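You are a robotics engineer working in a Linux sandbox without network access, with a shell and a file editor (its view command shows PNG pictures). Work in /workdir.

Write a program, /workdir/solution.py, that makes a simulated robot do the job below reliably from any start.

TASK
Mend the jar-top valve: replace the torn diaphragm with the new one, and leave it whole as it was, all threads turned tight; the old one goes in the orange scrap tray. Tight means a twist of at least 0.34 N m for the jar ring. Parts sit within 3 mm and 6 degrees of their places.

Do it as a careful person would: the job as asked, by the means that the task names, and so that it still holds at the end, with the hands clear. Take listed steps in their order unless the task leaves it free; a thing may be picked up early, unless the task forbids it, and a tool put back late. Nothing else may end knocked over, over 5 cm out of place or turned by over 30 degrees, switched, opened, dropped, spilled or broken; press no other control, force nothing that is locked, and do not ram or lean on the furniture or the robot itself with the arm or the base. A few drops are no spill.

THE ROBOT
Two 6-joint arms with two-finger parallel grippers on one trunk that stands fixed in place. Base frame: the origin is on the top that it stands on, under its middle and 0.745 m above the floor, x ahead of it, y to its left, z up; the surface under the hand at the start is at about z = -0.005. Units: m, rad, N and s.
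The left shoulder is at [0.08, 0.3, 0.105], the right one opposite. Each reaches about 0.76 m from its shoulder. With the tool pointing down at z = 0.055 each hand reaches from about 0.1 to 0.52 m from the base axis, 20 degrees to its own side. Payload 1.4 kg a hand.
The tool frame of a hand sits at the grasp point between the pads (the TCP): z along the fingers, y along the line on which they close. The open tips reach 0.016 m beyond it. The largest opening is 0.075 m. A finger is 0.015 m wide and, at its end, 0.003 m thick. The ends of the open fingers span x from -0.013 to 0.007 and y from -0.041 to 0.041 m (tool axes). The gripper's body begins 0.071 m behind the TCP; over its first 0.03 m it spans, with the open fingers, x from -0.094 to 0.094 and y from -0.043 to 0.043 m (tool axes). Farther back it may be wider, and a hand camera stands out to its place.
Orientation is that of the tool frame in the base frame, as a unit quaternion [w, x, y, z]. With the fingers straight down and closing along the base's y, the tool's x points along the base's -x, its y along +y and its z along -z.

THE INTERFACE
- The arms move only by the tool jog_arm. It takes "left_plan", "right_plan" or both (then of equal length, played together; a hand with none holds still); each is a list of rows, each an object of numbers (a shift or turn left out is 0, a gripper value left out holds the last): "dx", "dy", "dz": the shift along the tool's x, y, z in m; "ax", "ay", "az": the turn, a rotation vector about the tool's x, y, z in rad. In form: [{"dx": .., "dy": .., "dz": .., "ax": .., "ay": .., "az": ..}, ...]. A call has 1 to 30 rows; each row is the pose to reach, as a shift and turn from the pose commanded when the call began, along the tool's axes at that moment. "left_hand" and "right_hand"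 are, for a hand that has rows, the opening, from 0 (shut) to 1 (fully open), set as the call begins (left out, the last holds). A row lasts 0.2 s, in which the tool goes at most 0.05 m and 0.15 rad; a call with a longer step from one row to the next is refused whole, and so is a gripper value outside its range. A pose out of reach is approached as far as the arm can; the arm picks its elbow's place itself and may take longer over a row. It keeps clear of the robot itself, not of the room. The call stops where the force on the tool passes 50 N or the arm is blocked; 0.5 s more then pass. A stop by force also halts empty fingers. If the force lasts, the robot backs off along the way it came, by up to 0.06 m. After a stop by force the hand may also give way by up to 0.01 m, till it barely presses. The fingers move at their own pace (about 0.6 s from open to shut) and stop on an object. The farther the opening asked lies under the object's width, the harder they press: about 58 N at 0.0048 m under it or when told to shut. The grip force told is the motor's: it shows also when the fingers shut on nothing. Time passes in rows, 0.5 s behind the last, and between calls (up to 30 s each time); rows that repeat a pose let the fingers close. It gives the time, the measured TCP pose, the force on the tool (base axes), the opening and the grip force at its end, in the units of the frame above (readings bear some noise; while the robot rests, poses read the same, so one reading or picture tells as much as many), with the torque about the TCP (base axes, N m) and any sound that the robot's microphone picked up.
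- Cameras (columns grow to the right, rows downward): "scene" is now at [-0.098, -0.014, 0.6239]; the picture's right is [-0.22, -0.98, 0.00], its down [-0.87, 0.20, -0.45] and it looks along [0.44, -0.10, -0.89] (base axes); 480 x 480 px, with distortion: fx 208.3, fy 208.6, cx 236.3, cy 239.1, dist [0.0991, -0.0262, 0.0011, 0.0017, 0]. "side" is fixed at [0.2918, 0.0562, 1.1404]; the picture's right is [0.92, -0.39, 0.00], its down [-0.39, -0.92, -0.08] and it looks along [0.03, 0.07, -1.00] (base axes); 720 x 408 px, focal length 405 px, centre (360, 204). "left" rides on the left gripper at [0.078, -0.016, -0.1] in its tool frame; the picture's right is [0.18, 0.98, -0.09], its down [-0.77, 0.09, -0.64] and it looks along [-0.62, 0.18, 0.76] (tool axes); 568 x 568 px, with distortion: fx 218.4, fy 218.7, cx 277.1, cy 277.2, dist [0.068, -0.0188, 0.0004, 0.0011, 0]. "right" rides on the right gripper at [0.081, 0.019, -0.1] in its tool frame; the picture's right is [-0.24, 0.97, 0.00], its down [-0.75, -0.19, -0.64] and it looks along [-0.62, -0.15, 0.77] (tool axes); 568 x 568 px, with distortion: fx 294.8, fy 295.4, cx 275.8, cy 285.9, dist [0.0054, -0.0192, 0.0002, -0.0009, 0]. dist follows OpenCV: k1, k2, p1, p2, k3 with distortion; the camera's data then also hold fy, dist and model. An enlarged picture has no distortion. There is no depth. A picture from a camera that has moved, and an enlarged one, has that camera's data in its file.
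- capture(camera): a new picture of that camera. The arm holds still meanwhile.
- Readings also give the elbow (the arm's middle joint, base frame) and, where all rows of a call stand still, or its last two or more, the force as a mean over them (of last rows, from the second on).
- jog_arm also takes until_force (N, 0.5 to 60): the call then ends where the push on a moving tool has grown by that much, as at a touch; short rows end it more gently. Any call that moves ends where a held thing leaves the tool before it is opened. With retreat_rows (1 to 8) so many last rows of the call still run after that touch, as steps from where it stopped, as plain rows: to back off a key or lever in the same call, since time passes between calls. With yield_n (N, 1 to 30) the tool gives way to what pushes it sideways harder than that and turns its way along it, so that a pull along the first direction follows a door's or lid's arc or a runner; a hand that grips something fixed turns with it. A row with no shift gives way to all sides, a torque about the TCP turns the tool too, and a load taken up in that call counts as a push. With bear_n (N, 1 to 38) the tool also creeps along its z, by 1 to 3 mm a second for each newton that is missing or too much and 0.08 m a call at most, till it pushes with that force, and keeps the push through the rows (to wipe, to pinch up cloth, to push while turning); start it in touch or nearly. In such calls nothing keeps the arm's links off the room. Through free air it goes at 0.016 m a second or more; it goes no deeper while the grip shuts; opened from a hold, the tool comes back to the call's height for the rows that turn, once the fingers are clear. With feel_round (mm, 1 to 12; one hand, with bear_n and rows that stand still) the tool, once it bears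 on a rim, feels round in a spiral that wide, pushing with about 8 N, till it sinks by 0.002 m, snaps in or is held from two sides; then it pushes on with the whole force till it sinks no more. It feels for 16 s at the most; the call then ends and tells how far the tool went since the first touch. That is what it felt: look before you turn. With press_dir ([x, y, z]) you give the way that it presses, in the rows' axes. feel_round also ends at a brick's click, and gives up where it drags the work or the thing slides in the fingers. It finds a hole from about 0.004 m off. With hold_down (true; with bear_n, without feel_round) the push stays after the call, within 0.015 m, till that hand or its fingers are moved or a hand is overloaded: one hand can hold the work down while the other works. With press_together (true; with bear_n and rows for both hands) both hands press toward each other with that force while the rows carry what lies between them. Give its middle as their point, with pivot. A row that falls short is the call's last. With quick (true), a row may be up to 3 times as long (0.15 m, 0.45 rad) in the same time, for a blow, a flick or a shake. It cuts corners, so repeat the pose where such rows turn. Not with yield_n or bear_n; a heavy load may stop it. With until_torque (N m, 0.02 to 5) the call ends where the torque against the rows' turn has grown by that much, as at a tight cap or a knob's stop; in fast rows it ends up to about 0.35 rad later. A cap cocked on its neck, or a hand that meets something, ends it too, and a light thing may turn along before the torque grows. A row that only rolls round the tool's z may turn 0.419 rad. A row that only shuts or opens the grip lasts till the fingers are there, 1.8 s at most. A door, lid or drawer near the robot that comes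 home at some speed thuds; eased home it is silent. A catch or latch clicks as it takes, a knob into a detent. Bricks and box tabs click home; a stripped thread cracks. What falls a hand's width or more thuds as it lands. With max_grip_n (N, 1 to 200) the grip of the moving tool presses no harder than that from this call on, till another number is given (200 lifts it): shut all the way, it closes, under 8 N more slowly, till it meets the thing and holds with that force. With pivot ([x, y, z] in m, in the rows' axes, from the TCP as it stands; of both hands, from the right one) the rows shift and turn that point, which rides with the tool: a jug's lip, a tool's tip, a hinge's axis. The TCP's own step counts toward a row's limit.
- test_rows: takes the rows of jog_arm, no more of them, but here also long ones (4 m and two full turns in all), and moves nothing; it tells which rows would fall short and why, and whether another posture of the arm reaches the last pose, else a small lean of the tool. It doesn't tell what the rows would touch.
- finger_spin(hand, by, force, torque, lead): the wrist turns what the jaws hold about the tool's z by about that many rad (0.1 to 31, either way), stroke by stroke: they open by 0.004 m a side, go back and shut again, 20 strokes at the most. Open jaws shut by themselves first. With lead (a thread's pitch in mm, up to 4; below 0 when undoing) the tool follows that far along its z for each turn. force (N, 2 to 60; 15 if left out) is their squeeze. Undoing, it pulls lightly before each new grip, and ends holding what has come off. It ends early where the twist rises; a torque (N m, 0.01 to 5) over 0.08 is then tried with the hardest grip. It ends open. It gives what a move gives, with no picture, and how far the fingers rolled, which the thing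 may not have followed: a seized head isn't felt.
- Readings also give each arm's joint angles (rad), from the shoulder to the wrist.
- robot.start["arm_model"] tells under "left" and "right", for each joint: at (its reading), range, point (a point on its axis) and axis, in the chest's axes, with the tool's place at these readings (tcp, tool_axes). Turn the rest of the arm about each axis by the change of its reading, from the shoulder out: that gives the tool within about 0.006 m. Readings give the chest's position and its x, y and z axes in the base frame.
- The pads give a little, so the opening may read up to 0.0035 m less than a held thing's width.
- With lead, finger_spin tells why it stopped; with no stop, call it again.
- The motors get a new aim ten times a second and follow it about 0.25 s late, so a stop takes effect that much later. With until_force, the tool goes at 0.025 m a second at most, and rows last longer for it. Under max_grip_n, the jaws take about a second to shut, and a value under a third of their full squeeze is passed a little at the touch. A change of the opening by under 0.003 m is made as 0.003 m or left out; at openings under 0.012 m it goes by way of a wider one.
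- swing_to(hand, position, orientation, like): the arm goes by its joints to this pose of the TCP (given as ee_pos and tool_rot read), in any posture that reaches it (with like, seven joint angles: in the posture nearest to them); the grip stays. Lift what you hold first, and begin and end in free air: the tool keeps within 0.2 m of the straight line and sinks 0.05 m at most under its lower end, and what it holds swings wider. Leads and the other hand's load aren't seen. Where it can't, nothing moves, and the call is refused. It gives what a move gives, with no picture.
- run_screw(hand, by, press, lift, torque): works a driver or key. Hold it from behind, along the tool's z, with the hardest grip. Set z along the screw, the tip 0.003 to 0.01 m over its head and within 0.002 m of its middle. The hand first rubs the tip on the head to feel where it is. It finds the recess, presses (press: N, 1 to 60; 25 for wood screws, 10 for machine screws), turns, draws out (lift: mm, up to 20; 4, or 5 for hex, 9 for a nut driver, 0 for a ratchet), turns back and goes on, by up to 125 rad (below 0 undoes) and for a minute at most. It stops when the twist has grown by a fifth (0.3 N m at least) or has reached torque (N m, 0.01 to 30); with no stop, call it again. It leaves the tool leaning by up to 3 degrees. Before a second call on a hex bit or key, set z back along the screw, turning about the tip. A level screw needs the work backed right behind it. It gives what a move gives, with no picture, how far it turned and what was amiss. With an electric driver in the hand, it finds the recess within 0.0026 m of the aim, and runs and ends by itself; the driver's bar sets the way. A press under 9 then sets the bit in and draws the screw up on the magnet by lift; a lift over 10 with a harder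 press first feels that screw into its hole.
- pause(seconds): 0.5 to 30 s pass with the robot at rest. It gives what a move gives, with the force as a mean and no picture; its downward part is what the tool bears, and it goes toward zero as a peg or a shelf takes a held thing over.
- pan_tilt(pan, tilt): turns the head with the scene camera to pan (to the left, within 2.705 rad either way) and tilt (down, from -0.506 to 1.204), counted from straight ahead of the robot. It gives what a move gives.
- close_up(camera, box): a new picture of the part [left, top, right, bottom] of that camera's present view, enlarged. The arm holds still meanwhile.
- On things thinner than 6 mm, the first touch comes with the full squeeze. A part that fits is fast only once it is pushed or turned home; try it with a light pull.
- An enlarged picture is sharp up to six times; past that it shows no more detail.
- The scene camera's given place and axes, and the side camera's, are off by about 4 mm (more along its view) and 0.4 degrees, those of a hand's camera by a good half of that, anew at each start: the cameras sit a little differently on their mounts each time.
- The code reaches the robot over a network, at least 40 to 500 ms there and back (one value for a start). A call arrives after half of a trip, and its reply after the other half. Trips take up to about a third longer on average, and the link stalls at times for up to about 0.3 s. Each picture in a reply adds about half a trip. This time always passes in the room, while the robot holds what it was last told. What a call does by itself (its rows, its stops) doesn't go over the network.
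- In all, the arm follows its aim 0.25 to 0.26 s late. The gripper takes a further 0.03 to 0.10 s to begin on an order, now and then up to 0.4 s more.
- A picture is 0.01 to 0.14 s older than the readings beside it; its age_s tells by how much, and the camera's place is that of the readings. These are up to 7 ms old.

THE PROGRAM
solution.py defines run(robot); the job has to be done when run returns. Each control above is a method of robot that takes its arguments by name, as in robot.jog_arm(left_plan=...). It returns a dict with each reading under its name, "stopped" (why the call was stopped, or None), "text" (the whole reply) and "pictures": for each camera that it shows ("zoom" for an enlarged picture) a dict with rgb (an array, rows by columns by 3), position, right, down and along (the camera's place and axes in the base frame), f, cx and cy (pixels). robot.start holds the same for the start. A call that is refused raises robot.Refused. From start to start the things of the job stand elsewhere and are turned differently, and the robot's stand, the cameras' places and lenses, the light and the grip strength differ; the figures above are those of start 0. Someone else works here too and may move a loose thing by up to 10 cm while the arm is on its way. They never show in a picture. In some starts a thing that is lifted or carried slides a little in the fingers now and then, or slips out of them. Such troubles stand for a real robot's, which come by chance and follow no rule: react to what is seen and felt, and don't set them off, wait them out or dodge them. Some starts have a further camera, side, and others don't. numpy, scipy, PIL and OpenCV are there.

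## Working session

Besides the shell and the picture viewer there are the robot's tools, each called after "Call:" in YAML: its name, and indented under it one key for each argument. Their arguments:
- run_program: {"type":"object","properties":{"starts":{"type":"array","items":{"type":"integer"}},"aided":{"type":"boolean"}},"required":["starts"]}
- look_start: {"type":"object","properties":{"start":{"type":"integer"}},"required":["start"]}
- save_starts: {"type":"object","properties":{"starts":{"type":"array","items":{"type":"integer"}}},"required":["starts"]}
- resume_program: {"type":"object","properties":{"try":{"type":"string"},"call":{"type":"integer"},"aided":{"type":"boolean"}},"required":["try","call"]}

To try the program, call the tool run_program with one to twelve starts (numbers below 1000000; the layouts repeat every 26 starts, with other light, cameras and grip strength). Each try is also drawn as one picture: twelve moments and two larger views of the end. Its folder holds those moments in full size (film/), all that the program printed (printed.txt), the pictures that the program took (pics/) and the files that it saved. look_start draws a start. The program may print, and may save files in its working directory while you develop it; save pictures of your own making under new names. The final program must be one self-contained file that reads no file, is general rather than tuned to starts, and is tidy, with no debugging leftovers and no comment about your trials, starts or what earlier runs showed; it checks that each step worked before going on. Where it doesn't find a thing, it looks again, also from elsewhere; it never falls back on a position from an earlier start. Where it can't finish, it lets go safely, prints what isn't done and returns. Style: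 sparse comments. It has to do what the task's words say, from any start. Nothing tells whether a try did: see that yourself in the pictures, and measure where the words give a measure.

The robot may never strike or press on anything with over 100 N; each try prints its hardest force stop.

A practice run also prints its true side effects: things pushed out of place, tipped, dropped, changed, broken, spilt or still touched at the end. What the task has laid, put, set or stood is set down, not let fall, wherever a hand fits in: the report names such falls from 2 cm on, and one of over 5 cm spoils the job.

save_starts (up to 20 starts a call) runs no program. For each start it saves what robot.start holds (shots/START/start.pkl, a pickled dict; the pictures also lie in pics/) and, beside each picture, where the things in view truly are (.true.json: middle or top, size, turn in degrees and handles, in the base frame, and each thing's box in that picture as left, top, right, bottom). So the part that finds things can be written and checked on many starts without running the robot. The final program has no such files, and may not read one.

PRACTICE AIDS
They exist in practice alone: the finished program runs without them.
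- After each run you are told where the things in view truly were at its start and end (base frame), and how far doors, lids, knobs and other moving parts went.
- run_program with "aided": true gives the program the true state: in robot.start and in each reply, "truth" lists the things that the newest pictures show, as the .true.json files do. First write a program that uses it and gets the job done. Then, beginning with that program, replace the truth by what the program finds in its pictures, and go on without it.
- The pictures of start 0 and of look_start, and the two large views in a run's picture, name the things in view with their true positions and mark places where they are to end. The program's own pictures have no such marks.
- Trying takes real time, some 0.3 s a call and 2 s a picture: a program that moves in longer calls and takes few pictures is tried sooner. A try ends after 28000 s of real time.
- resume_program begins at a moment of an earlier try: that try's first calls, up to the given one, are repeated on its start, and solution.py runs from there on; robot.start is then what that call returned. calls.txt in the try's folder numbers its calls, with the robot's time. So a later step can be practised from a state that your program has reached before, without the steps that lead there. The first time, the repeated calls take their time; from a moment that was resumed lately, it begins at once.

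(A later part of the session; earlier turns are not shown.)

```bash
cd /workdir && cat src/h_job.py
```

```text
# ---------------------------------------------------------------- the job

ASIDE, TRAY, VALVE = "out of the valve", "into the scrap tray", "into the valve"
STEPS = [(RING, ASIDE), (BONNET, ASIDE), (SPRING, ASIDE), (TORN, TRAY),
         (NEW, VALVE), (SPRING, VALVE), (BONNET, VALVE), (RING, VALVE)]
THREAD, LEAD = 6.5, 0.003 / (2 * np.pi)
# The ring needs 0.34 N m; the wrist reads its own friction too.
TWIST = 0.65


class Job:
    def __init__(self, robot):
        self.link = Link(robot)
        self.arms = [Arm(self.link, side) for side in ("left", "right")]
        self.bench = Bench(self.link, self.arms)
        self.arm = None
        self.load = self.width = None

    # ------------------------------------------------------------ getting ready

    def prepare(self):
        for arm in self.arms:
            high = arm.eased(moved(arm.aim, 0.025 * UP))
            arm.go(between(arm.aim, high, 0.02, 0.1) + [high] + between(high, self.parking(arm), 0.03, 0.1), width=OPEN)
        self.link.call("pan_tilt", pan=0.0, tilt=1.0)
        if not self.bench.survey():
            raise Trouble("the valve is not to be seen")
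        self.arms.sort(key=lambda arm: norm(arm.base - self.bench.valve.middle))
        self.find_tray()
        self.find(NEW)

    def parking(self, arm, azimuth=0.4):
        R = rz(azimuth * np.sign(arm.base[1]))
        return arm.eased(pose(R @ DOWN, arm.base + R @ [0.19, 0, 0.15]))

    def park(self, arm, azimuth=0.4):
        goal = self.parking(arm, azimuth)
        if norm(gap(arm.aim, goal)[0]) > 0.03:
            arm.go(Planner(self.bench, arm, arm.width).route(goal, 0.08))

    def use(self, arm):
        if self.arm not in (arm, None):
            self.park(self.arm)
        self.arm = arm
        if not arm.calibrated:
            self.calibrate()

    def travel(self, goal, width=None, but=()):
        planner = Planner(self.bench, self.arm, max(width or 0, self.arm.width), but, self.load)
        self.arm.go(planner.route(goal, 0.06 if self.load is None else 0.032), width=width)

    def calibrate(self):
        """Find the arm's errors from pictures of the valve; the first arm also finds the valve's size."""
        arm, bench = self.arm, self.bench
        if not arm.find_mount():
            raise Trouble(f"the {arm.side} camera does not show its fingers")
        planner, valve, sights = Planner(bench, arm, OPEN), bench.valve, []
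        free_size = 0.0 if any(other.calibrated for other in self.arms) else 0.012
        spread = np.array([0.015, 0.012, 0.012, 0.045, 0.04, 0.04, 0.02, 0.02, 0.02, free_size])

        def misfit(x):
            misses = [gap(valve.T, arm.true(reading, (x * spread)[:9]) @ arm.mount
                          @ pose(seen[:3, :3], seen[:3, 3] * (1 + x[9] * free_size))) for reading, seen in sights]
            return np.r_[(np.array(misses) / [[0.0006], [0.003]]).ravel(), x]

        x = np.zeros(10)
        for roll, least in ((0, 0.0), (0.9, 0.0), (-0.9, 0.0), (0, 0.4), (0.3, 0.7)):
            poses = [pose(R, valve.middle - R[:, 2] * distance) for slant in np.arange(least, 1.1, 0.1)
                     for R in [rz(arm.azimuth(valve.middle)) @ rexp([0, -slant, 0]) @ rz(roll) @ DOWN]
                     for distance in (0.125, 0.15 + 0.1 * slant)]
            goal = next((T for T in poses if arm.reaches(T) and planner.room(T)[0] > 0.02), None)
            if goal is None:
                continue
            self.travel(goal, OPEN)
            view = arm.look()
            doubt = (0.003, 0.003, 0.01) if sights else (0.012, 0.008, 0.05)
            seen, found = locate(view, valve, *doubt, bench.things()[1:], spin=doubt[2])
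            if found > 0.35:
                sights.append((arm.reading, inv(view.T) @ seen.T))
                x = least_squares(misfit, x).x
                arm.correct((x * spread)[:9])
        if len(sights) < 2:
            raise Trouble(f"the {arm.side} camera does not find the valve")
        bench.valve = Thing(FIXTURE, valve.T, valve.scale * (1 + x[9] * free_size))
        for thing in bench.loose.values():
            thing.scale = bench.valve.scale
        arm.calibrated = True

    # ------------------------------------------------------------ looking

    def scenes(self):
        """Pictures of the whole bench, with the arms out of the way in one place after another."""
        for azimuth in (0.4, 1.0, -0.5):
            for arm in self.arms:
                self.park(arm, azimuth)
            yield self.bench.scene()

    def find_tray(self):
        if not any(self.bench.find_tray(view) for view in self.scenes()):
            raise Trouble("the scrap tray is not to be seen")

    def find(self, part):
        bench = self.bench
        for whole in self.scenes():
            for point in bench.strays(whole, part):
                thing, found = bench.identify(bench.scene(point, 0.06), part, point)
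                if found > part.enough:
                    bench.loose[part] = thing
                    return
        raise Trouble(f"the {part.name} is not to be seen")

    @property
    def held(self):
        return self.load.at(self.arm.tool @ self.load.T)

    def see_valve(self):
        others = self.bench.things()[1:] + ([] if self.load is None else [self.held])
        valve, found = locate(self.arm.look(), self.bench.valve, 0.0015, 0.0015, 0.005, others, spin=0.005)
        if found < 0.3:
            raise Trouble("the valve's plate is not where it should be")
        self.bench.valve = valve

    def see_load(self, part, slid=0.003):
        """Find how the part sits in the fingers; it may have slid or swung since it was last seen."""
        self.check_grip(part)
        view, others = self.arm.look(self.held.middle, self.held.size + 0.01), self.bench.things()
        still, swung = (locate(view, self.held, 0.002, slid, tilt, others) for tilt in (0.015, 0.2))
        held, found = swung if swung[1] > still[1] + 0.04 else still
        if found < part.enough:
            raise Trouble(f"the {part.name} is not seen in the fingers")
        self.load = held.at(inv(self.arm.tool) @ held.T)

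    def see_part(self, part, doubt):
        """Look for the part where it should lie, and forget its place if it is not there."""
        thing = self.bench.thing(part)
        self.bench.forget(part)
        view, others = self.arm.look(thing.middle, thing.size + 3 * doubt + 0.004), self.bench.things()
        still, tipped = (locate(view, thing, doubt, 0.0018, tilt, others) for tilt in (0.015, 0.25))
        thing, found = tipped if tipped[1] > still[1] + 0.04 else still
        if found < part.enough:
            raise Trouble(f"the {part.name} is not where it was")
        self.bench.loose[part] = thing

    def see_tray(self):
        view = self.arm.look()
        view.hidden |= view.fill(self.held.hulls(), 4)
        if not self.bench.find_tray(view):
            raise Trouble("the scrap tray is not where it was")

    # ------------------------------------------------------------ planning

    def opening(self, width):
        return min(width * self.bench.valve.scale + (0.02 if width > 20 else 0.013), OPEN)

    def grasps(self, part, pitch):
        """Tool poses that close across the part's axis, leaning by pitch about the line on which they close."""
        thing = self.bench.thing(part)
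        axis, point = thing.T[:3, 2], thing.point(part.grip(thing)[0])
        for angle in HEADINGS + np.arctan2(axis[1], axis[0]):
            across = rz(angle)[:, 1]
            if abs(across @ axis) < 0.15:
                R = rexp(swing(across, unit(across - axis * (across @ axis)))) @ rz(angle) @ DOWN @ rexp([0, pitch, 0])
                T = pointing(point, R)
                yield moved(T, UP * max(self.bench.floor(point) + 0.002 - apply(T, FINGER[2:4])[:, 2].min(), 0))

    def settings(self, planner, part, load, R, place, tilt):
        """Ranked tool poses that put the load, whose axes are R now, into the valve or down at place, tilted so."""
        if place is VALVE:
            goal = load.at(pose(tilted(R, 0), self.bench.in_valve(part).point(0)))
        else:
            goal = self.bench.lying(part, tilted(R, tilt), self.bench.tray.mean(0) if place is TRAY else place)
        poses = [about(goal.middle, angle * UP) @ goal.T @ inv(load.T) for angle in HEADINGS]
        if part in (BONNET, SPRING) and lean(R) < 0.6:
            # These go back turned as they were.
            return planner.ranked(poses, lambda T: 5 * norm(gap(T, poses[0])[1]))
        # A lying part is set upright most easily when its top points at the arm.
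        away = unit(goal.middle - planner.arm.base) * (tilt > 1.2)
        return planner.ranked(poses, lambda T: norm(away) + (T @ load.T)[:3, 2] @ away)

    def ends(self, part, goal, arm):
        """Where and how tilted the arm might put the part next: (what is then left to do, place, tilt)."""
        bench = self.bench
        thing, tray = bench.thing(part), bench.tray.mean(0)
        if goal is not ASIDE:
            yield 0, goal, lean(thing.T) * (goal is TRAY and lean(thing.T) > 1.2)
        last = tray if goal is TRAY else bench.valve.middle
        arms = [arm, min(self.arms, key=lambda other: norm(other.base - last))]
        spots = bench.spots(part, arms, [thing.middle, last], 8)
        for tilt in np.radians(part.frees):
            for rank, spot in enumerate(spots):
                if tilt < lean(thing.T) + (0.15 if norm((spot - thing.middle)[:2]) > 0.05 else -0.5):
                    yield 3 * (goal is not ASIDE) + 3 * tilt + 0.15 * rank, spot, tilt

    def plan(self, part, goal, arms):
        """The cheapest next move for the part: arm, grasp, place and tilt."""
        bench, best = self.bench, (np.inf,)
        thing = bench.thing(part)
        width = self.opening(part.grip(thing)[1])
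        for arm in arms:
            outside, inside = (Planner(bench, arm, width, but + self.arms) for but in ([part], [part, FIXTURE]))
            ends = list(self.ends(part, goal, arm))
            for pitch in (0, -0.2, 0.2, -0.4, 0.4, -0.6, 0.6, -0.75, 0.75):
                for cost, grasp in (inside if self.in_mouth(part) else outside).ranked(self.grasps(part, pitch))[:2]:
                    cost += 2 * abs(pitch) + 0.8 * (arm is not self.arms[0])
                    load = thing.at(inv(grasp) @ thing.T)
                    for rest, place, tilt in ends:
                        if cost + rest < best[0] and (place is not VALVE or lean(load.T) > np.pi - 0.3):
                            planner = inside if place is VALVE else outside
                            for more, _ in self.settings(planner, part, load, thing.T[:3, :3], place, tilt)[:1]:
                                if cost + rest + more < best[0]:
                                    best = cost + rest + more, arm, grasp, place, tilt
        if len(best) == 1:
            raise Trouble(f"no arm can move the {part.name} from where it lies")
        return best[1:]

    # ------------------------------------------------------------ handling

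    def bring(self, part, goal):
        """Move the part until it is seen where it belongs, starting afresh after each trouble."""
        troubles = []
        for _ in range(16):
            if self.bench.thing(part) is None:
                self.find(part)
            if self.arrived(part, goal):
                return
            try:
                self.use(self.plan(part, goal, self.arms)[0])
                place, tilt = self.pick(part, goal)
                if place is VALVE:
                    self.insert(part)
                else:
                    self.set_down(part, place, tilt)
            except Trouble as trouble:
                troubles.append(trouble)
                self.recover(part)
                if len(troubles) > 6:
                    raise
        raise Trouble(f"the {part.name} does not get {goal}")

    def recover(self, part):
        """Put down what is still held, and get the hand clear."""
        arm = self.arm
        if self.load is not None and self.holds(part):
            try:
                self.rise(self.clearance(part, self.held))
                spot = self.bench.spots(part, [arm], [self.held.middle], 1)[0]
                self.set_down(part, spot, lean(self.held.T) * (lean(self.held.T) > 0.6))
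                return
            except Trouble:
                self.bench.loose.pop(part, None)
        self.load = None
        arm.open(arm.width + 0.012)
        arm.follow([arm.eased(T) for T in between(arm.aim, moved(arm.aim, 0.04 * UP), 0.008, 0.1)])

    def in_mouth(self, part):
        return norm((self.bench.thing(part).middle - self.bench.valve.middle)[:2]) < 0.028

    def arrived(self, part, goal):
        if goal is VALVE:
            return part in self.bench.seated
        if goal is TRAY:
            return self.bench.depth_in_tray(self.bench.thing(part).middle) > 0.02
        return not self.in_mouth(part)

    def approach(self, part, goal):
        """Come over the part and look at it, until it is seen where the grasp was planned for."""
        arm, bench = self.arm, self.bench
        for _ in range(3):
            thing = bench.thing(part)
            _, grasp, place, tilt = self.plan(part, goal, [arm])
            above = np.vstack(thing.hulls())[:, 2].max() - apply(grasp, PAD)[2] + 0.022
            self.travel(arm.eased(moved(grasp, above * UP)), self.opening(part.grip(thing)[1]))
            if part in bench.seated:
                self.see_valve()
            else:
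                self.see_part(part, 0.008)
            now = bench.thing(part)
            if norm(now.middle - thing.middle) < 0.008 and norm(swing(thing.T[:3, 2], now.T[:3, 2])) < 0.07:
                break
        return thing, grasp, above, place, tilt

    def pick(self, part, goal):
        arm, bench = self.arm, self.bench
        thing, grasp, above, place, tilt = self.approach(part, goal)
        height, self.width = part.grip(thing)

        def over(rise):
            return arm.eased(moved(grasp, bench.thing(part).point(height) - thing.point(height) + rise * UP))

        arm.settle(over(above - 0.01), 0.001)
        arm.settle(over(0), 0.001)
        if self.in_mouth(part):
            self.see_valve()
        self.see_part(part, 0.002)
        arm.settle(over(0), 0.0007)
        if part is RING and self.in_mouth(part) and lean(bench.thing(part).T) < 0.1:
            self.unscrew()
        else:
            arm.grip(part.force)
            self.load = thing.at(inv(arm.tool) @ bench.thing(part).T)
            self.load.T[1, 3] -= self.load.point(height)[1]
        bench.forget(part)
        self.see_load(part, 0.001)
        self.rise(self.clearance(part, self.held))
        self.check_grip(part)
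        return place, tilt

    def clearance(self, part, thing):
        """How far the part has to rise before it may go sideways."""
        x, y, z = self.bench.valve.local(thing.point(0))
        return max(part.clear + 8 - z, 5) * self.bench.valve.scale if np.hypot(x, y) < 30 else 0.016

    def holds(self, part):
        return -0.0045 < self.arm.width - self.width * self.bench.valve.scale < 0.003

    def check_grip(self, part):
        if not self.holds(part):
            raise Trouble(f"the fingers do not hold the {part.name}")

    def rise(self, height):
        pivot = PAD if self.load is None else self.load.middle
        poses = between(self.arm.aim, moved(self.arm.aim, height * UP), 0.006, 0.1)
        self.arm.go([self.arm.eased(T, pivot) for T in poses])

    def release(self):
        self.arm.open(self.opening(self.width))
        self.load = None

    def setting(self, part, place, tilt):
        planner = Planner(self.bench, self.arm, self.opening(self.width), [part] + [FIXTURE] * (place is VALVE))
        for more in (0, 0.1, 0.2):
            for _, T in self.settings(planner, part, self.load, self.held.T[:3, :3], place, tilt + more):
                return T
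        raise Trouble(f"the hand cannot put the {part.name} down as it holds it")

    def set_down(self, part, place, tilt):
        arm, bench = self.arm, self.bench
        if place is TRAY:
            self.travel(arm.eased(moved(self.setting(part, place, tilt), 0.045 * UP)))
            self.see_tray()
        goal = self.setting(part, place, tilt)
        lying = self.load.at(goal @ self.load.T)
        self.travel(moved(goal, 0.014 * UP))
        self.see_load(part)
        lying = bench.lying(part, tilted(self.held.T[:3, :3], lean(lying.T)), lying.middle)
        goal = lying.T @ inv(self.load.T)
        arm.settle(moved(goal, 0.007 * UP), 0.001)
        arm.move(moved(goal, -0.004 * UP), 0.003)
        if place is not TRAY:
            bench.touches.append(self.held.middle - UP * (lying.middle[2] - bench.floor(lying.middle)))
        arm.move(goal)
        bench.loose[part] = bench.lying(part, tilted(lying.T[:3, :3], tilt * (tilt > 1.2)), self.held.middle)
        self.release()
        self.rise(0.03)
        self.see_part(part, 0.003)

    def holding_at(self, part, height, R):
        """The tool's pose that holds the load on the valve's axis at this height, with axes as near R as may be."""
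        seat = self.bench.in_valve(part, height).T
        R = R @ self.load.T[:3, :3]
        T = pose(rexp(swing(R[:, 2], seat[:3, 2])) @ R, seat[:3, 3]) @ inv(self.load.T)
        return self.arm.eased(T, self.load.middle)

    def align(self, part, height, R, within):
        for _ in range(4):
            self.arm.settle(self.holding_at(part, height, R), within * 0.7, 0.005)
            self.see_valve()
            self.see_load(part)
            shift, turn = gap(self.arm.tool, self.holding_at(part, height, R))
            if norm(shift[:2]) < within and norm(turn) < 50 * within:
                return

    def insert(self, part):
        arm, bench = self.arm, self.bench
        R = self.setting(part, VALVE, 0)[:3, :3]
        self.travel(self.holding_at(part, part.clear + 12, R))
        rest = part.seat + (THREAD if part is RING else 0)
        for _ in range(4):
            self.align(part, part.clear + 8, R, 0.0015)
            self.align(part, part.gate + 3, R, part.play * MM)
            arm.move(self.holding_at(part, rest - 4, R), 0.002)
            self.see_valve()
            reached = bench.height(self.held)
            self.see_load(part)
            if max(reached, bench.height(self.held)) < rest + 2.5 and lean(self.held.T) < 0.16 * part.play:
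                break
            self.rise(0.012)
        else:
            raise Trouble(f"the {part.name} does not go home")
        if part is RING:
            self.screw_on()
        else:
            arm.move(moved(arm.aim, 0.003 * UP))
            self.release()
        bench.loose[part] = bench.in_valve(part)
        self.rise(0.03)
        self.see_valve()
        self.see_part(part, 0.001)
        if not bench.in_place(part):
            raise Trouble(f"the {part.name} does not sit right")
        bench.forget(part)
        bench.seated.append(part)

    # ------------------------------------------------------------ the thread

    def screwed(self, T, angle, rise=0.0):
        return moved(about(self.bench.valve.middle, angle * self.bench.valve.T[:3, 2]) @ T, rise * UP)

    def stroke_ends(self):
        """How far the hand on the ring may turn from where it is: clockwise (below zero) and the other way."""
        planner = Planner(self.bench, self.arm, OPEN, [FIXTURE, RING])
        ends = []
        for way in (-1, 1):
            angle = 0.0
            while abs(angle) < 1.6 and np.isfinite(planner.cost(self.screwed(self.arm.aim, angle + way * 0.1))):
                angle += way * 0.1
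            ends.append(angle)
        if ends[1] - ends[0] < 0.35:
            raise Trouble("the hand has no room to turn the jar ring")
        middle = np.clip(0, ends[0] + 0.9, ends[1] - 0.9)
        return max(ends[0], middle - 0.9), min(ends[1], middle + 0.9)

    def regrip(self, T):
        self.arm.open(OPEN)
        self.arm.settle(T, 0.001, turn=0.13)
        self.arm.grip(RING.force)
        self.check_grip(RING)

    def unscrew(self):
        """Turn the ring off stroke by stroke, pulling lightly, till it comes up with the hand."""
        arm, ring = self.arm, self.bench.thing(RING)
        start, (first, last), rise = arm.aim, self.stroke_ends(), 0.0
        for _ in range(int(16 / (last - first)) + 2):
            self.regrip(self.screwed(start, first, rise))
            low = arm.tool[2, 3]
            arm.go([self.screwed(start, a, rise + 0.005 + (a - first) * LEAD) for a in np.linspace(first, last, 18)])
            rise += (last - first) * LEAD
            arm.move(self.screwed(start, last, rise + 0.012))
            if arm.tool[2, 3] - low > 0.006:
                self.load = ring.at(inv(start) @ ring.T)
                return
            arm.move(self.screwed(start, last, rise + 0.002))
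        raise Trouble("the jar ring does not come off")

    def screw_on(self):
        """Turn the ring on stroke by stroke, pressing lightly, till it stands still under the twist."""
        arm, bench = self.arm, self.bench
        start, rise = self.holding_at(RING, RING.seat, arm.aim[:3, :3]), THREAD * MM
        first, last = self.stroke_ends()
        self.load, bench.loose[RING] = None, self.held
        for _ in range(int(22 / (last - first)) + 3):
            tight = self.stroke(start, first, rise)
            arm.open(OPEN)
            self.see_valve()
            self.see_part(RING, 0.001)
            if tight:
                return
            rise = max(bench.height(bench.loose[RING]) - RING.seat, 0) * MM
            self.regrip(self.screwed(start, last, rise))
        raise Trouble("the jar ring does not get tight")

    def stroke(self, start, end, rise):
        """Turn the ring clockwise as far as end, near its seat in small steps. Tells whether it is tight."""
        arm = self.arm
        begin = gap(start, arm.aim)[1][2]

        def turned(angle):
            return self.screwed(start, angle, rise + (angle - begin) * LEAD - 0.003)

        runs_to = max(end, begin - (rise - 0.0007) / LEAD)
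        arm.follow([turned(angle) for angle in np.arange(begin, runs_to, -0.08)], until_torque=0.4)
        angle, twists = gap(start, arm.aim)[1][2], [0.0] * 20
        while angle > end + 0.08:
            angle -= 0.025 if twists[-1] > 0.3 else 0.07
            arm.go([turned(angle)] * 2)
            twists.append(arm.read("moment")[2])
            slipping = norm(gap(arm.aim, arm.tool)[0][:2]) > 0.004 or min(twists[-20:]) > 0.5
            if slipping or min(twists[-2:]) > TWIST - 0.15 and twists[-1] > TWIST:
                arm.go([turned(gap(start, arm.tool)[1][2] - 0.01)] * 2)
                return twists[-1] > 0.5
        return False

    # ------------------------------------------------------------ ending

    def retire(self):
        """Get the hands clear of the work."""
        for arm in self.arms:
            try:
                self.park(arm)
            except Trouble as trouble:
                print(f"The {arm.side} hand is not drawn back: {trouble}.")


def run(robot):
    job = Job(robot)
    steps = list(STEPS)
    try:
        job.prepare()
        while steps:
            job.bring(*steps[0])
            steps.pop(0)
    except Trouble as trouble:
        print(f"Stopped: {trouble}. Not done:", "; ".join(f"{part.name} {goal}" for part, goal in steps))
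    job.retire()
```

```bash
cd /workdir && cat src/d_locate.py src/f_bench.py
```

```text
# ---------------------------------------------------------------- finding a shape near a guess

def line_field(view, wire=None):
    """Per pixel, the doubled direction across the edge there, or across a bright wire of that radius."""
    if wire is None:
        image = np.sqrt(cv2.GaussianBlur(view.rgb, (0, 0), 1.0) + 20)
        gx, gy = cv2.Sobel(image, -1, 1, 0), cv2.Sobel(image, -1, 0, 1)
        field = np.dstack([(gx * gx - gy * gy).sum(2), 2 * (gx * gy).sum(2)])
        return field / (norm(field)[..., None] + 1.5)
    blur = max(0.8 * wire, 0.8)
    image = cv2.GaussianBlur(np.log(view.rgb[..., :2].mean(2) + 20), (0, 0), blur) * np.float32(blur ** 2 / 4)
    field = np.dstack([cv2.Sobel(image, -1, 0, 2) - cv2.Sobel(image, -1, 2, 0), -2 * cv2.Sobel(image, -1, 1, 1)])
    return field / (norm(field)[..., None] + 0.06)


def agreement(field, uv, normal):
    seen, (a, b) = sample(field, uv), np.moveaxis(normal, -1, 0)
    return seen[..., 0] * (a * a - b * b) + seen[..., 1] * 2 * a * b


def envelope_match(edges, uv, wire):
    """For each set of points on a wire: how well edges run round the whole of it, and none farther out."""
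    outward = np.float32(circle(1, 0, 40)[:, :2])
    rim = np.take_along_axis(uv, (outward @ np.float32(uv).swapaxes(1, 2)).argmax(2)[..., None], 1)
    bands = agreement(edges, rim + outward * wire * np.reshape([0.85, 1.5, 1.9, 2.5, 3.5], (-1, 1, 1, 1)), outward)
    return bands[0].mean(1) - np.maximum(bands[1:], 0).mean((0, 2))


def search(view, thing, spread, others, steps):
    """Anneal a cloud of nudges of thing, in steps of so many mm, to where its lines match the picture best."""
    X, tangent, seen = thing.outline(view.eye, others)
    keep = np.flatnonzero(seen)[::seen.sum() // 140 + 1]
    if len(keep) < 15:
        return np.zeros(6), 0.0
    R, coil = thing.T[:3, :3], isinstance(thing.shape, Coil)
    X, tangent = (X[keep] - thing.middle) @ R, tangent[keep] @ R
    shown = np.float32(~view.hidden)
    shown[[0, -1]] = shown[:, [0, -1]] = 0
    pixels = view.f[0] * thing.scale / view.depth(thing.middle)
    sharp = line_field(view) * shown[..., None]
    wires = line_field(view, thing.shape.wire * pixels) * shown[..., None] if coil else None
    levers = np.array([1, 1, 1, thing.size, thing.size, thing.size / (10 if coil else 1)])
    rng = np.random.default_rng(0)
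    x = np.vstack([np.zeros(6), rng.normal(size=(2000, 6)) * spread])
    for step in steps:
        turns = R @ (Rotation.from_rotvec(x[:, 3:] * [1, 1, 0]) * Rotation.from_rotvec(x[:, 3:] * UP)).as_matrix()
        points = X @ turns.swapaxes(1, 2) + (thing.middle + x[:, :3])[:, None]
        uv, normal = on_screen(view, points, tangent @ turns.swapaxes(1, 2))
        edges = cv2.GaussianBlur(sharp, (0, 0), max(0.6 * step * pixels, 0.12 * pixels, 0.5))
        match = agreement(wires if coil else edges, uv, normal).mean(1)
        if coil:
            match += envelope_match(edges, uv, thing.shape.wire * pixels)
        match /= sample(shown, uv).mean(1) + 0.3
        order = np.argsort(-match / (1 + 0.015 * ((x / spread) ** 2).sum(1)))[:int(8 + 30 * min(step, 1))]
        best, score = x[order], match[order[0]]
        stride = np.minimum(spread / 2, step * MM / levers)
        x = np.vstack([best, rng.choice(best, 500) + rng.normal(size=(500, 6)) * stride * rng.random((500, 1))])
    return best[0], score


def locate(view, thing, sideways, upward, tilt, others=(), spin=1e-4):
    """The thing where the picture shows it, within about these spreads of its pose, and how well it fits."""
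    spread = np.array([sideways, sideways, upward, tilt, tilt, spin])
    if view.depth(thing.middle) < 0.03:
        return thing, 0.0
    pixels = view.f[0] * MM / view.depth(thing.middle)
    doubt = max(sideways, upward, tilt * thing.size) / MM
    x = np.zeros(6)
    if isinstance(thing.shape, Coil):
        # One picture does not tell a coil's distance, so it may only shift the way that is more in doubt.
        spread[[2] if sideways > upward else [0, 1]], spread[5] = 0.0002, 20
        x, found = search(view, thing, spread, others, np.geomspace(max(doubt / 3, 1.2), 0.15, 9))
        return thing.nudged(x), found
    if doubt * pixels > 4:
        x, _ = search(view, thing, spread, others, np.geomspace(max(doubt / 3, 1), 2 / pixels, 5))
    x, found = fit_edges(view, lambda x, check: thing.nudged(x).outline(view.eye, others if check else None),
                         x, spread, (10, 6, 4, 3) if pixels > 2.5 else (6, 4, 2))
    return thing.nudged(x), found


# ---------------------------------------------------------------- what is on the bench

# All poses are counted as if the bench lay at this height; the arms are calibrated to that.
BENCH = -0.005
CELL = 0.004
GRID = np.stack(np.meshgrid(np.arange(-0.25, 1.0, CELL), np.arange(-0.8, 0.8, CELL), BENCH, indexing="ij"), -1)[:, :, 0]
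TRAY_WALL, TRAY_FLOOR = 0.029, 0.004


def slab(outline, height):
    """The hull over an outline, from the bench up."""
    return np.vstack([outline * [1, 1, 0] + UP * (BENCH + z) for z in (-0.01, height)])


def mast(foot, pole):
    return [slab(circle(foot, 0), 0.048), np.vstack([circle(pole, 0), circle(pole, 0.4) - [0.06, 0, 0]])]


def best_places(layers, yaws, count):
    """The poses on the bench that collect most from layers of (map, box in the pose's frame, weight)."""
    offsets = np.dstack(np.meshgrid(*[np.arange(-75, 76) * CELL] * 2, indexing="ij"))
    scores = []
    for yaw in yaws:
        x, y = np.moveaxis(offsets @ rz(yaw)[:2, :2], -1, 0)
        score = 0
        for layer, (x0, x1, y0, y1), weight in layers:
            box = np.float32((abs(x) >= x0) & (abs(x) < x1) & (y >= y0) & (y < y1))
            score = score + weight * cv2.filter2D(np.float32(layer), -1, box / box.sum())
        scores.append(score)
    best, places = np.max(scores, 0), []
    for _ in range(count):
        cell = np.unravel_index(best.argmax(), best.shape)
        places.append(pose(rz(yaws[np.argmax([score[cell] for score in scores])]), GRID[cell]))
        best[norm(GRID - GRID[cell]) < 0.06] = -np.inf
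    return places


def patches(mask, least):
    """The pixels (u, v) of each connected patch of at least that area, largest first."""
    labels, _ = ndimage.label(mask)
    areas = np.bincount(labels.ravel())
    return [np.argwhere(labels == i)[:, ::-1] for i in np.argsort(-areas) if i and areas[i] >= least]


class Obstacles:
    """Convex hulls, for telling how far balls keep from them."""

    def __init__(self, hulls):
        faces = [np.unique(ConvexHull(X).equations.round(4), axis=0) for X in hulls]
        self.faces, self.firsts = np.vstack(faces), np.cumsum([0] + [len(f) for f in faces[:-1]])

    def room(self, balls):
        heights = balls[:, :3] @ self.faces[:, :3].T + self.faces[:, 3]
        return (np.maximum.reduceat(heights, self.firsts, 1).min(1) - balls[:, 3]).min()


class Bench:
    """Where everything is, as last seen. A part is seated in the valve, loose, or else not known."""

    def __init__(self, link, arms):
        self.link, self.arms = link, arms
        self.valve = self.tray = self.leaflet = self.bare = None
        self.seated, self.loose, self.touches = [TORN, SPRING, BONNET, RING], {}, []
        self.stands = mast(0.054, 0.031)
        for arm in arms:
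            self.stands += [slab(rectangle(-0.045, 0.045, -0.106, 0.106, 0) + arm.base, 0.026),
                            slab(circle(0.05, 0) + arm.base, 0.16)]

    def in_valve(self, part, height=None):
        lift = (part.seat if height is None else height) * self.valve.scale
        return Thing(part.shape, self.valve.T @ pose(p=lift * UP), self.valve.scale)

    def height(self, thing):
        return self.valve.local(thing.point(0))[2]

    def in_place(self, part):
        thing, seat = self.loose[part], self.in_valve(part)
        return norm(thing.middle - seat.middle) < 0.0024 and lean(inv(seat.T) @ thing.T) < 0.02 + 0.08 * part.play

    def thing(self, part):
        return self.in_valve(part) if part in self.seated else self.loose.get(part)

    def forget(self, part):
        self.seated = [other for other in self.seated if other is not part]
        self.loose.pop(part, None)

    def things(self, but=()):
        """The valve and the parts, leaving out these parts; FIXTURE leaves out the valve with all in it."""
        parts = list(self.loose) if FIXTURE in but else self.seated + list(self.loose)
        return [self.valve] * (FIXTURE not in but) + [self.thing(part) for part in parts if part not in but]

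    def obstacles(self, but):
        hulls = self.stands + [self.leaflet]
        for thing in self.things(but):
            hulls += thing.hulls() if thing is self.valve else [np.vstack(thing.hulls())]
        if self.tray is not None:
            inner = self.tray + 0.008 * unit(self.tray.mean(0) - self.tray)
            hulls += [slab(np.vstack([self.tray[[i - 1, i]], inner[[i - 1, i]]]), TRAY_WALL) for i in range(4)]
        hulls += [np.vstack(arm.hulls()) for arm in self.arms if arm not in but]
        return Obstacles(hulls)

    def scene(self, point=None, radius=None):
        view = self.link.capture("scene") if point is None else self.link.close_up("scene", point, radius)
        view.hidden = view.fill(self.stands + [hull for arm in self.arms for hull in arm.hulls()])
        return view

    def survey(self):
        """Find the bare bench, the leaflet and the valve in a picture of the whole scene."""
        view = self.scene()
        uv = view.project(GRID)
        warmth = sample(view.warmth(), uv)
        level = np.percentile(warmth[norm(GRID - [0.2, 0, 0]) < 0.2], 35)
        covered = np.where(view.inside(uv), np.clip((warmth - level - 0.08) / 0.12, 0, 1), 1)
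        self.bare = ~ndimage.binary_opening(covered > 0.7, disc(1))
        grey = np.log(sample(view.rgb.mean(2), uv) + 20)
        printed = np.minimum(abs(grey - cv2.GaussianBlur(grey, (0, 0), 3)) / 0.1, 1) * (sample(view.hidden, uv) < 0.5)
        self.find_leaflet(covered, printed)
        plate = [(covered, (0, 0.09, -0.04, 0.04), 1), (covered, (0, 0.09, -0.07, -0.05), -0.35),
                 (covered, (0.11, 0.13, -0.04, 0.04), -0.35), (covered, (0.04, 0.1, 0.055, 0.075), -0.3),
                 (printed, (0, 0.09, -0.04, 0.04), 0.5)]
        for T in best_places(plate, np.radians(np.arange(-180, 0, 7.5)), 4):
            if self.find_valve(T):
                return True
        return False

    def find_leaflet(self, covered, printed):
        """The leaflet stands on its front edge and leans back by 30 degrees."""
        sheet = [(covered, (0, 0.18, 0, 0.03), 1), (covered, (0, 0.18, -0.025, 0), -1),
                 (covered, (0.24, 0.28, -0.01, 0.03), -0.3), (printed * covered, (0, 0.18, 0.05, 0.28), 1.5)]
        T = best_places(sheet, np.radians(np.arange(-150, -29, 3)), 1)[0]
        along = np.arange(-0.3, 0.3, CELL)
        cells = (apply(T, along[:, None] * [1, 0, 0] + [0, 0.016, 0]) - GRID[0, 0])[:, 1::-1] / CELL
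        free = along[sample(covered, cells) < 0.5]
        left, right = free[free < -0.15].max(initial=-0.3) - 0.005, free[free > 0.15].min(initial=0.3) + 0.005
        self.leaflet = apply(T, [[x, y, z] for x in (left, right) for y, z in ((-0.012, 0), (0.155, 0.3), (0.22, 0))])

    def find_valve(self, T):
        view = self.scene(T[:3, 3] + 0.04 * UP, 0.15)
        fits = []
        for turn, scale in product((0, np.pi), (0.96 * MM, 1.04 * MM)):
            self.valve = Thing(FIXTURE, T @ pose(rz(turn)), scale)
            fits.append(locate(view, self.valve, 0.012, 0.015, 0.005, self.things()[1:], spin=0.07))
        valve, found = max(fits, key=lambda fit: fit[1])
        ratio = (BENCH - view.eye[2]) / (valve.T[2, 3] - view.eye[2])
        yaw = np.arctan2(valve.T[1, 0], valve.T[0, 0])
        self.valve = Thing(FIXTURE, pose(rz(yaw), view.eye + ratio * (valve.T[:3, 3] - view.eye)), ratio * valve.scale)
        self.first_sight = view
        return found > 0.35

    def warmer(self, view):
        """How much warmer than the bare bench each pixel is."""
        X = GRID[self.bare][::7]
        uv = view.project(X[view.depth(X) > 0.05])
        uv = uv[view.inside(uv) & (sample(view.hidden, uv) < 0.5)]
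        warmth = view.warmth()
        return warmth - np.percentile(sample(warmth, uv) if len(uv) else warmth, 40)

    def find_tray(self, view):
        """Take the tray's rim from the orange patch in view."""
        orange = (self.warmer(view) > 0.85) & ~view.hidden & ~view.fill([self.leaflet])
        if orange.sum() < 50:
            return False
        yellow = np.log((view.rgb[..., 1] + 12) / (view.rgb[..., 2] + 12))
        orange &= yellow > np.median(yellow[orange]) - 0.25
        for uv in patches(ndimage.binary_opening(orange, disc(1)), 50)[:3]:
            box = cv2.minAreaRect(np.float32(view.at_height(uv, BENCH + 0.8 * TRAY_WALL)[:, :2]))
            if 0.06 < min(box[1]) and max(box[1]) < 0.17:
                self.tray = np.c_[cv2.boxPoints(box), np.full(4, BENCH)]
                return True
        return False

    def floor(self, point):
        """The height of the flat thing under point; of the bench, as it was felt near there."""
        if (abs(self.valve.local(point)[:2]) < FIXTURE.corners[2, :2]).all():
            return BENCH + FIXTURE.thickness * self.valve.scale
        if self.depth_in_tray(point) > 0:
            return BENCH + TRAY_FLOOR
        weights = [1 / (0.01 + norm((touch - point)[:2])) ** 3 for touch in self.touches]
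        return np.average([BENCH] + [touch[2] for touch in self.touches], weights=[0.12 ** -3] + weights)

    def depth_in_tray(self, point):
        return cv2.pointPolygonTest(np.float32(self.tray[:, :2] / MM), tuple(point[:2] / MM), True) * MM

    def strays(self, view, part):
        """Points where view shows something unexplained of about the part's size, the largest first."""
        warmth = self.warmer(view)
        metre = view.f[0] / view.depth(view.at_height([view.width / 2, view.height / 2], BENCH))
        tray = view.fill([slab(self.tray, TRAY_WALL)], 0.003 * metre)
        if part is NEW:
            odd = (warmth > 0.6) & (view.rgb[..., 0] + 12 > 1.4 * (view.rgb[..., 1] + 12)) & ~tray
        else:
            known = view.fill([hull for thing in self.things([part]) for hull in thing.hulls()], 0.003 * metre)
            odd = (warmth > 0.13) & ~known & ~tray & ~view.hidden
        odd = ndimage.binary_closing(odd & ~view.fill([self.leaflet]), disc(0.003 * metre + 1))
        size = np.hypot(part.shape.radius, part.shape.top / 2) * self.valve.scale
        for uv in patches(odd, 0.25 * (size * metre) ** 2):
            centre, radius = cv2.minEnclosingCircle(np.float32(uv))
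            point = view.at_height(centre, BENCH + 0.012)
            if 0.4 < radius * view.depth(point) / view.f[0] / size < 1.8 and norm(point) < 0.9:
                yield point

    def identify(self, view, part, point):
        """The part in the way of lying that fits view best near point, and how well."""
        fits, others, uv = [], self.things([part]), view.project(point)
        for tilt in np.radians(part.rests):
            for yaw in np.radians(np.arange(0, 360, 30)) if 0 < tilt < 3 else [0]:
                thing = self.lying(part, rz(yaw) @ rexp([0, tilt, 0]), point)
                thing = self.lying(part, thing.T[:3, :3], view.at_height(uv, thing.middle[2]))
                fits.append(locate(view, thing, 0.006, 0.003, 0.15 if 0 < tilt < 3 else 0.06, others))
            if fits[0][1] > 2.3 * part.enough:
                break
        return max(fits, key=lambda fit: fit[1])

    def lying(self, part, R, point):
        """The part, turned by R, resting with its middle over point."""
        thing = Thing(part.shape, pose(R), self.valve.scale)
        height = self.floor(point) - np.vstack(thing.hulls())[:, 2].min()
        return thing.at(pose(R, np.r_[(point - thing.middle)[:2], height]))

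    def spots(self, part, arms, ends, count):
        """Bare places for the part, in the open and in easy reach of arms, the nearest to ends first."""
        free = self.bare & (norm(GRID - self.tray.mean(0)) > 0.075)
        for other, thing in self.loose.items():
            if other is not part:
                free &= norm((GRID - thing.middle)[..., :2]) > thing.size + 0.012
        X = GRID[ndimage.distance_transform_edt(free) * CELL > part.shape.radius * MM + 0.024]
        faces = ConvexHull(self.leaflet).equations
        reach = norm(X[:, None] - [arm.base for arm in arms])
        cramped = np.c_[0.17 - norm(X), 0.1 - (X @ faces[:, :3].T + faces[:, 3]).max(1), 0.19 - reach, reach - 0.43]
        X = X[np.argsort(norm(X[:, None] - ends).mean(1) + 3 * np.maximum(cramped, 0).sum(1))]
        spots = []
        while len(X) and len(spots) < count:
            spots.append(X[0])
            X = X[norm(X - X[0]) > 0.04]
        return spots
```

```bash
cd /workdir && cat dev/wrap.py dev/replay.py dev/sum.sh dev/build.sh dev/lib.py dev/sf.py; ls runs/020_start9
```

```text
# ======== development logging ========
import builtins, pickle, traceback, time, copy
_out = open('out.txt', 'w'); _calls = []; _fits = []; _state = {}
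np.set_printoptions(precision=1, suppress=True, linewidth=200)
def log(*a): builtins.print(f'[{len(_calls)}]', *a, file=_out, flush=True)
def print(*a): log('PRINT', *a); builtins.print(*a)
_call = Link.call
def _logged_call(self, name, **kw):
    r = _call(self, name, **kw)
    _calls.append((name, {k: v for k, v in kw.items() if 'plan' not in k}, {k: v for k, v in r.items() if k not in ('pictures',)}))
    if r.get('stopped') or r.get('heard') or 'out of reach' in r['text']: log('!!', name, r.get('stopped'), r.get('heard'), 'REACH' if 'out of reach' in r['text'] else '')
    for p in r['pictures'].values(): p['call'] = len(_calls); p['truth'] = r.get('truth')
    return r
Link.call = _logged_call
_vinit = View.__init__
def _view_init(self, p): _vinit(self, p); self.call = p.get('call', 0); self.truth = p.get('truth')
View.__init__ = _view_init
_NAMES = {id(FIXTURE): 'fix', id(TORN.shape): 'dia', id(RING.shape): 'ring', id(BONNET.shape): 'bonnet', id(SPRING.shape): 'spring'}
def _pk(t): return (_NAMES[id(t.shape)], t.T.copy(), t.scale)
_locate = locate
def locate(view, thing, a, b, c, others=(), **kw):
    t0 = time.time(); r = _locate(view, thing, a, b, c, others, **kw); who = [f.name for f in traceback.extract_stack()[:-1] if f.name[0] != '<'][-1]
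    _fits.append((who, view.call, view.T.copy(), np.packbits(view.hidden), _pk(thing), (a, b, c), [_pk(t) for t in others], kw, _pk(r[0]), r[1]))
    if who not in ('identify', 'find_valve'):
        job = _state['job']; v = job.bench.valve; n = _NAMES[id(thing.shape)]; extra = ''
        if n != 'fix':
            extra = f' rel {(r[0].middle - v.T[:3, 3]) / MM} low {v.local(r[0].point(0))} lean {np.degrees(lean(r[0].T)):.1f}'
            ts = [t for t in view.truth or [] if n in t['name'].replace('spring', 'spring' if n == 'spring' else '')]
            if ts and 'origin' in _state:
                es = [(r[0].middle - v.T[:3, 3] - (np.array(t['centre']) - _state['origin'])) / MM for t in ts]; i = np.argmin(norm(np.array(es)))
                extra += f' ERR {es[i]} tilt {ts[i].get("tilt")}'
        log(f'  fit#{len(_fits) - 1} {who} {n} q={r[1]:.2f} d {(r[0].middle - thing.middle) / MM} dt {np.degrees(norm(swing(thing.T[:3, 2], r[0].T[:3, 2]))):.1f}{extra}')
    return r
def _trace(cls, name, after=None):
    f = getattr(cls, name)
    def g(self, *a, **k):
        if cls is Job: _state['job'] = self
        if not after: log('>', name, *[getattr(x, 'name', getattr(x, 'side', x if isinstance(x, str) else np.array(x) / MM if np.shape(x) == (3,) else '')) for x in a])
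        t0 = time.process_time()
        try: r = f(self, *a, **k)
        except Trouble as e:
            if not getattr(e, 'told', 0): log('TROUBLE in', name, e); e.told = 1
            raise
        if after: log('<', name, after(self, r, *a), f'({time.process_time() - t0:.1f}s)' if time.process_time() - t0 > 1 else '')
        return r
    setattr(cls, name, g)
for _n in 'prepare bring pick set_down insert unscrew screw_on find find_tray use recover'.split():
    if hasattr(Job, _n): _trace(Job, _n)
def _armstate(s, r=None, *a):
    d, w = gap(s.aim, s.tool)
    return f'{s.side[0]} at {s.tool[:3, 3] / MM} h {np.degrees(heading(s.tool)):.0f} lean {180 - np.degrees(lean(s.tool)):.0f} err {d / MM} {np.degrees(w)} F {np.array(s.read("force"))} Mz {s.read("moment")[2]} w {s.width / MM:.1f}'
_trace(Arm, 'follow', _armstate)
_trace(Job, 'calibrate', lambda s, r: f'{np.degrees(s.arm.errors[:6])} {s.arm.errors[6:] / MM} scale {s.bench.valve.scale / MM:.4f} true {_state.get("scale")}')
_trace(Job, 'plan', lambda s, r, *a: f'{r[0].side} h {np.degrees(heading(r[1])):.0f} lean {180 - np.degrees(lean(r[1])):.0f} {r[2] if isinstance(r[2], str) else r[2] / MM} {r[3:]}')
_trace(Bench, 'identify', lambda s, r, v, part, p: f'{part.name} {r[0].middle / MM} lean {np.degrees(lean(r[0].T)):.0f} q={r[1]:.2f}')
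_run = run
def run(robot):
    t = {t['name']: t for t in robot.start.get('truth') or []}
    if 'leaflet' in t and 'valve bonnet' in t:
        z = t['leaflet']['foot_top_z'][0]; _state['origin'] = np.r_[t['valve bonnet']['centre'][:2], z]; _state['scale'] = round((t['valve bonnet']['foot_top_z'][1] - z) / .1107, 4)
    try: _run(robot)
    except Exception: log('CRASH', traceback.format_exc()); raise
    finally: pickle.dump(dict(robot.start), open('start.pkl', 'wb')); log('END time', _calls[-1][2].get('time_s'), 'cpu', round(time.process_time())); pickle.dump((_calls, _fits), open('log.pkl', 'wb'))
from lib import *
class Halt(BaseException): pass
class Replay:
    class Refused(Exception): pass
    def __init__(s,d,n):
        s.d,s.n,s.i=d,n,0; s.calls=getlog(d)[0]
        f=d+'/start.pkl'
        s.start=pickle.load(open(f if os.path.exists(f) else '/workdir/shots/'+d.split('start')[-1]+'/start.pkl','rb'))
    def __getattr__(s,name):
        def f(**kw):
            if s.i>=s.n: raise Halt
            c=s.calls[s.i]; s.i+=1
            assert c[0]==name,(s.i,c[0],name)
            r=dict(c[2],pictures={})
            if name in('capture','close_up'): r['pictures']={kw['camera'] if name=='capture' else 'zoom':loadpic(picof(s.d,s.i))}
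            return r
        return f
def replay(d,n):
    """state of the job of that run after n calls, rebuilt with the present classes"""
    ns={'__name__':'__main__'}; exec(open(d+'/solution.py').read().split('# ======== development')[0],ns)
    keep={}; init=ns['Job'].__init__
    def grab(self,robot): init(self,robot); keep['job']=self
    ns['Job'].__init__=grab
    try: ns['run'](Replay(d,n))
    except Halt: pass
    j=keep['job']; G=globals(); b=j.bench
    P={ns[k]:G[k] for k in 'RING BONNET SPRING TORN NEW'.split()}; S={id(k.shape):v.shape for k,v in P.items()}; S[id(ns['FIXTURE'])]=FIXTURE
    T=lambda t: t and Thing(S[id(t.shape)],t.T,t.scale)
    for o in (j,b,j.link,*j.arms,*[a.chain for a in j.arms]): o.__class__=G[type(o).__name__]
    b.valve=T(b.valve); j.load=T(j.load); b.seated=[P[p] for p in b.seated]; b.loose={P[p]:T(t) for p,t in b.loose.items()}
    return j
#!/bin/bash
# short digest of runs
for d in "$@"; do echo "== $d"; grep -h "TROUBLE\|CRASH\|Error\|PRINT\|!!\|identify\|END" $d/out.txt | grep -v "torque grew" | cut -c1-170; done
#!/bin/bash
cd /workdir; if [ "$1" = final ]; then cat src/*.py > solution.py; else cat src/*.py dev/wrap.py "$@" > solution.py; fi
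python3 -m py_compile solution.py && python3 -m pyflakes solution.py 2>/dev/null | head; wc -l solution.py
import glob,json,pickle,re,os,sys,time
exec(''.join(open(f).read() for f in sorted(glob.glob('/workdir/src/*.py'))))
from mont import mont
np.set_printoptions(precision=2,suppress=True,linewidth=170)
def loadpic(f):
    d=json.load(open(f[:-4]+'.json')); d['rgb']=cv2.imread(f)[:,:,::-1].copy(); return d
def loadrun(d):
    """list of (call name, kw, readings, View or None)"""
    L,st=pickle.load(open(d+'/log.pkl','rb'))
    fs=[f for f in sorted(glob.glob(d+'/pics/*.png'),key=lambda f:int(os.path.basename(f).split('_')[0])) if not os.path.basename(f).startswith('000')]
    n=sum(1 for l in L if l[0] in('capture','close_up')); fs=fs[len(fs)-n:]
    out=[]
    for l in L:
        v=None
        if l[0] in('capture','close_up'):
            f=fs.pop(0); v=View(loadpic(f)); v.file=f
        out.append((l[0],l[1],l[2],v))
    return out,st
def toolpose(r,side):
    w,x,y,z=r[side+'_tool_rot']; return pose(Rotation.from_quat([x,y,z,w]).as_matrix(),r[side+'_ee_pos'])
def truth(r): return {t['name']:t for t in r['truth']}
def draw(v,pts,scale=1,col=(0,255,255),im=None):
    if im is None: im=cv2.resize(v.rgb[:,:,::-1].astype(np.uint8),None,fx=scale,fy=scale,interpolation=cv2.INTER_CUBIC)
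    for u in (v.project(pts)+0.5)*scale-0.5: cv2.circle(im,(int(u[0]*16),int(u[1]*16)),14,col,-1,cv2.LINE_AA,4)
    return im

if os.path.exists('/tmp/a.png'): os.remove('/tmp/a.png')
SH={'fix':FIXTURE,'dia':TORN.shape,'ring':RING.shape,'bonnet':BONNET.shape,'spring':SPRING.shape}
def unpk(t): return Thing(SH[t[0]],t[1],t[2])
_C={}
def getlog(d):
    if d not in _C: _C[d]=pickle.load(open(d+'/log.pkl','rb'))
    return _C[d]
def getfit(d,i):
    calls,fits=getlog(d)
    who,call,T,hid,thing,spreads,others,kw,res,q=fits[i]
    f=picof(d,call)
    v=View(loadpic(f)); v.T=T; v.hidden=np.unpackbits(hid)[:v.width*v.height].reshape(v.height,v.width)>0; v.file=f; v.reply=calls[call-1][2]
    return v,unpk(thing),spreads,[unpk(t) for t in others],kw,unpk(res),q
def showfit(v,res,others=(),prior=None,scale=1,label=''):
    im=cv2.resize(v.rgb[:,:,::-1].astype(np.uint8),None,fx=scale,fy=scale,interpolation=cv2.INTER_CUBIC)
    if prior is not None:
        X,_,s=prior.outline(v.eye,others); im=draw(v,X[s],scale,(255,0,255),im)
    X,_,s=res.outline(v.eye,others); im=draw(v,X[s],scale,(0,255,255),im)
    cv2.putText(im,label,(3,18),0,0.6,(0,255,0),1)
    return im
def picof(d,call):
    calls,_=getlog(d)
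    fs=[f for f in sorted(glob.glob(d+'/pics/*.png'),key=lambda f:int(os.path.basename(f).split('_')[0])) if not os.path.basename(f).startswith('000')]
    idx=[i+1 for i,c in enumerate(calls) if c[0] in('capture','close_up')]
    assert len(idx)==len(fs),(len(idx),len(fs))
    return fs[idx.index(call)]
from lib import *
d=sys.argv[1]; ims=[]
for i in map(int,sys.argv[2:]):
    v,t,sp,o,kw,res,q=getfit(d,i); ims.append(showfit(v,res,o,t,label=f'#{i} q={q:.2f}'))
mont(ims,cols=min(3,len(ims)),size=520)
calls.txt
film
film.png
log.pkl
out.txt
pics
printed.txt
solution.py
start.pkl
```

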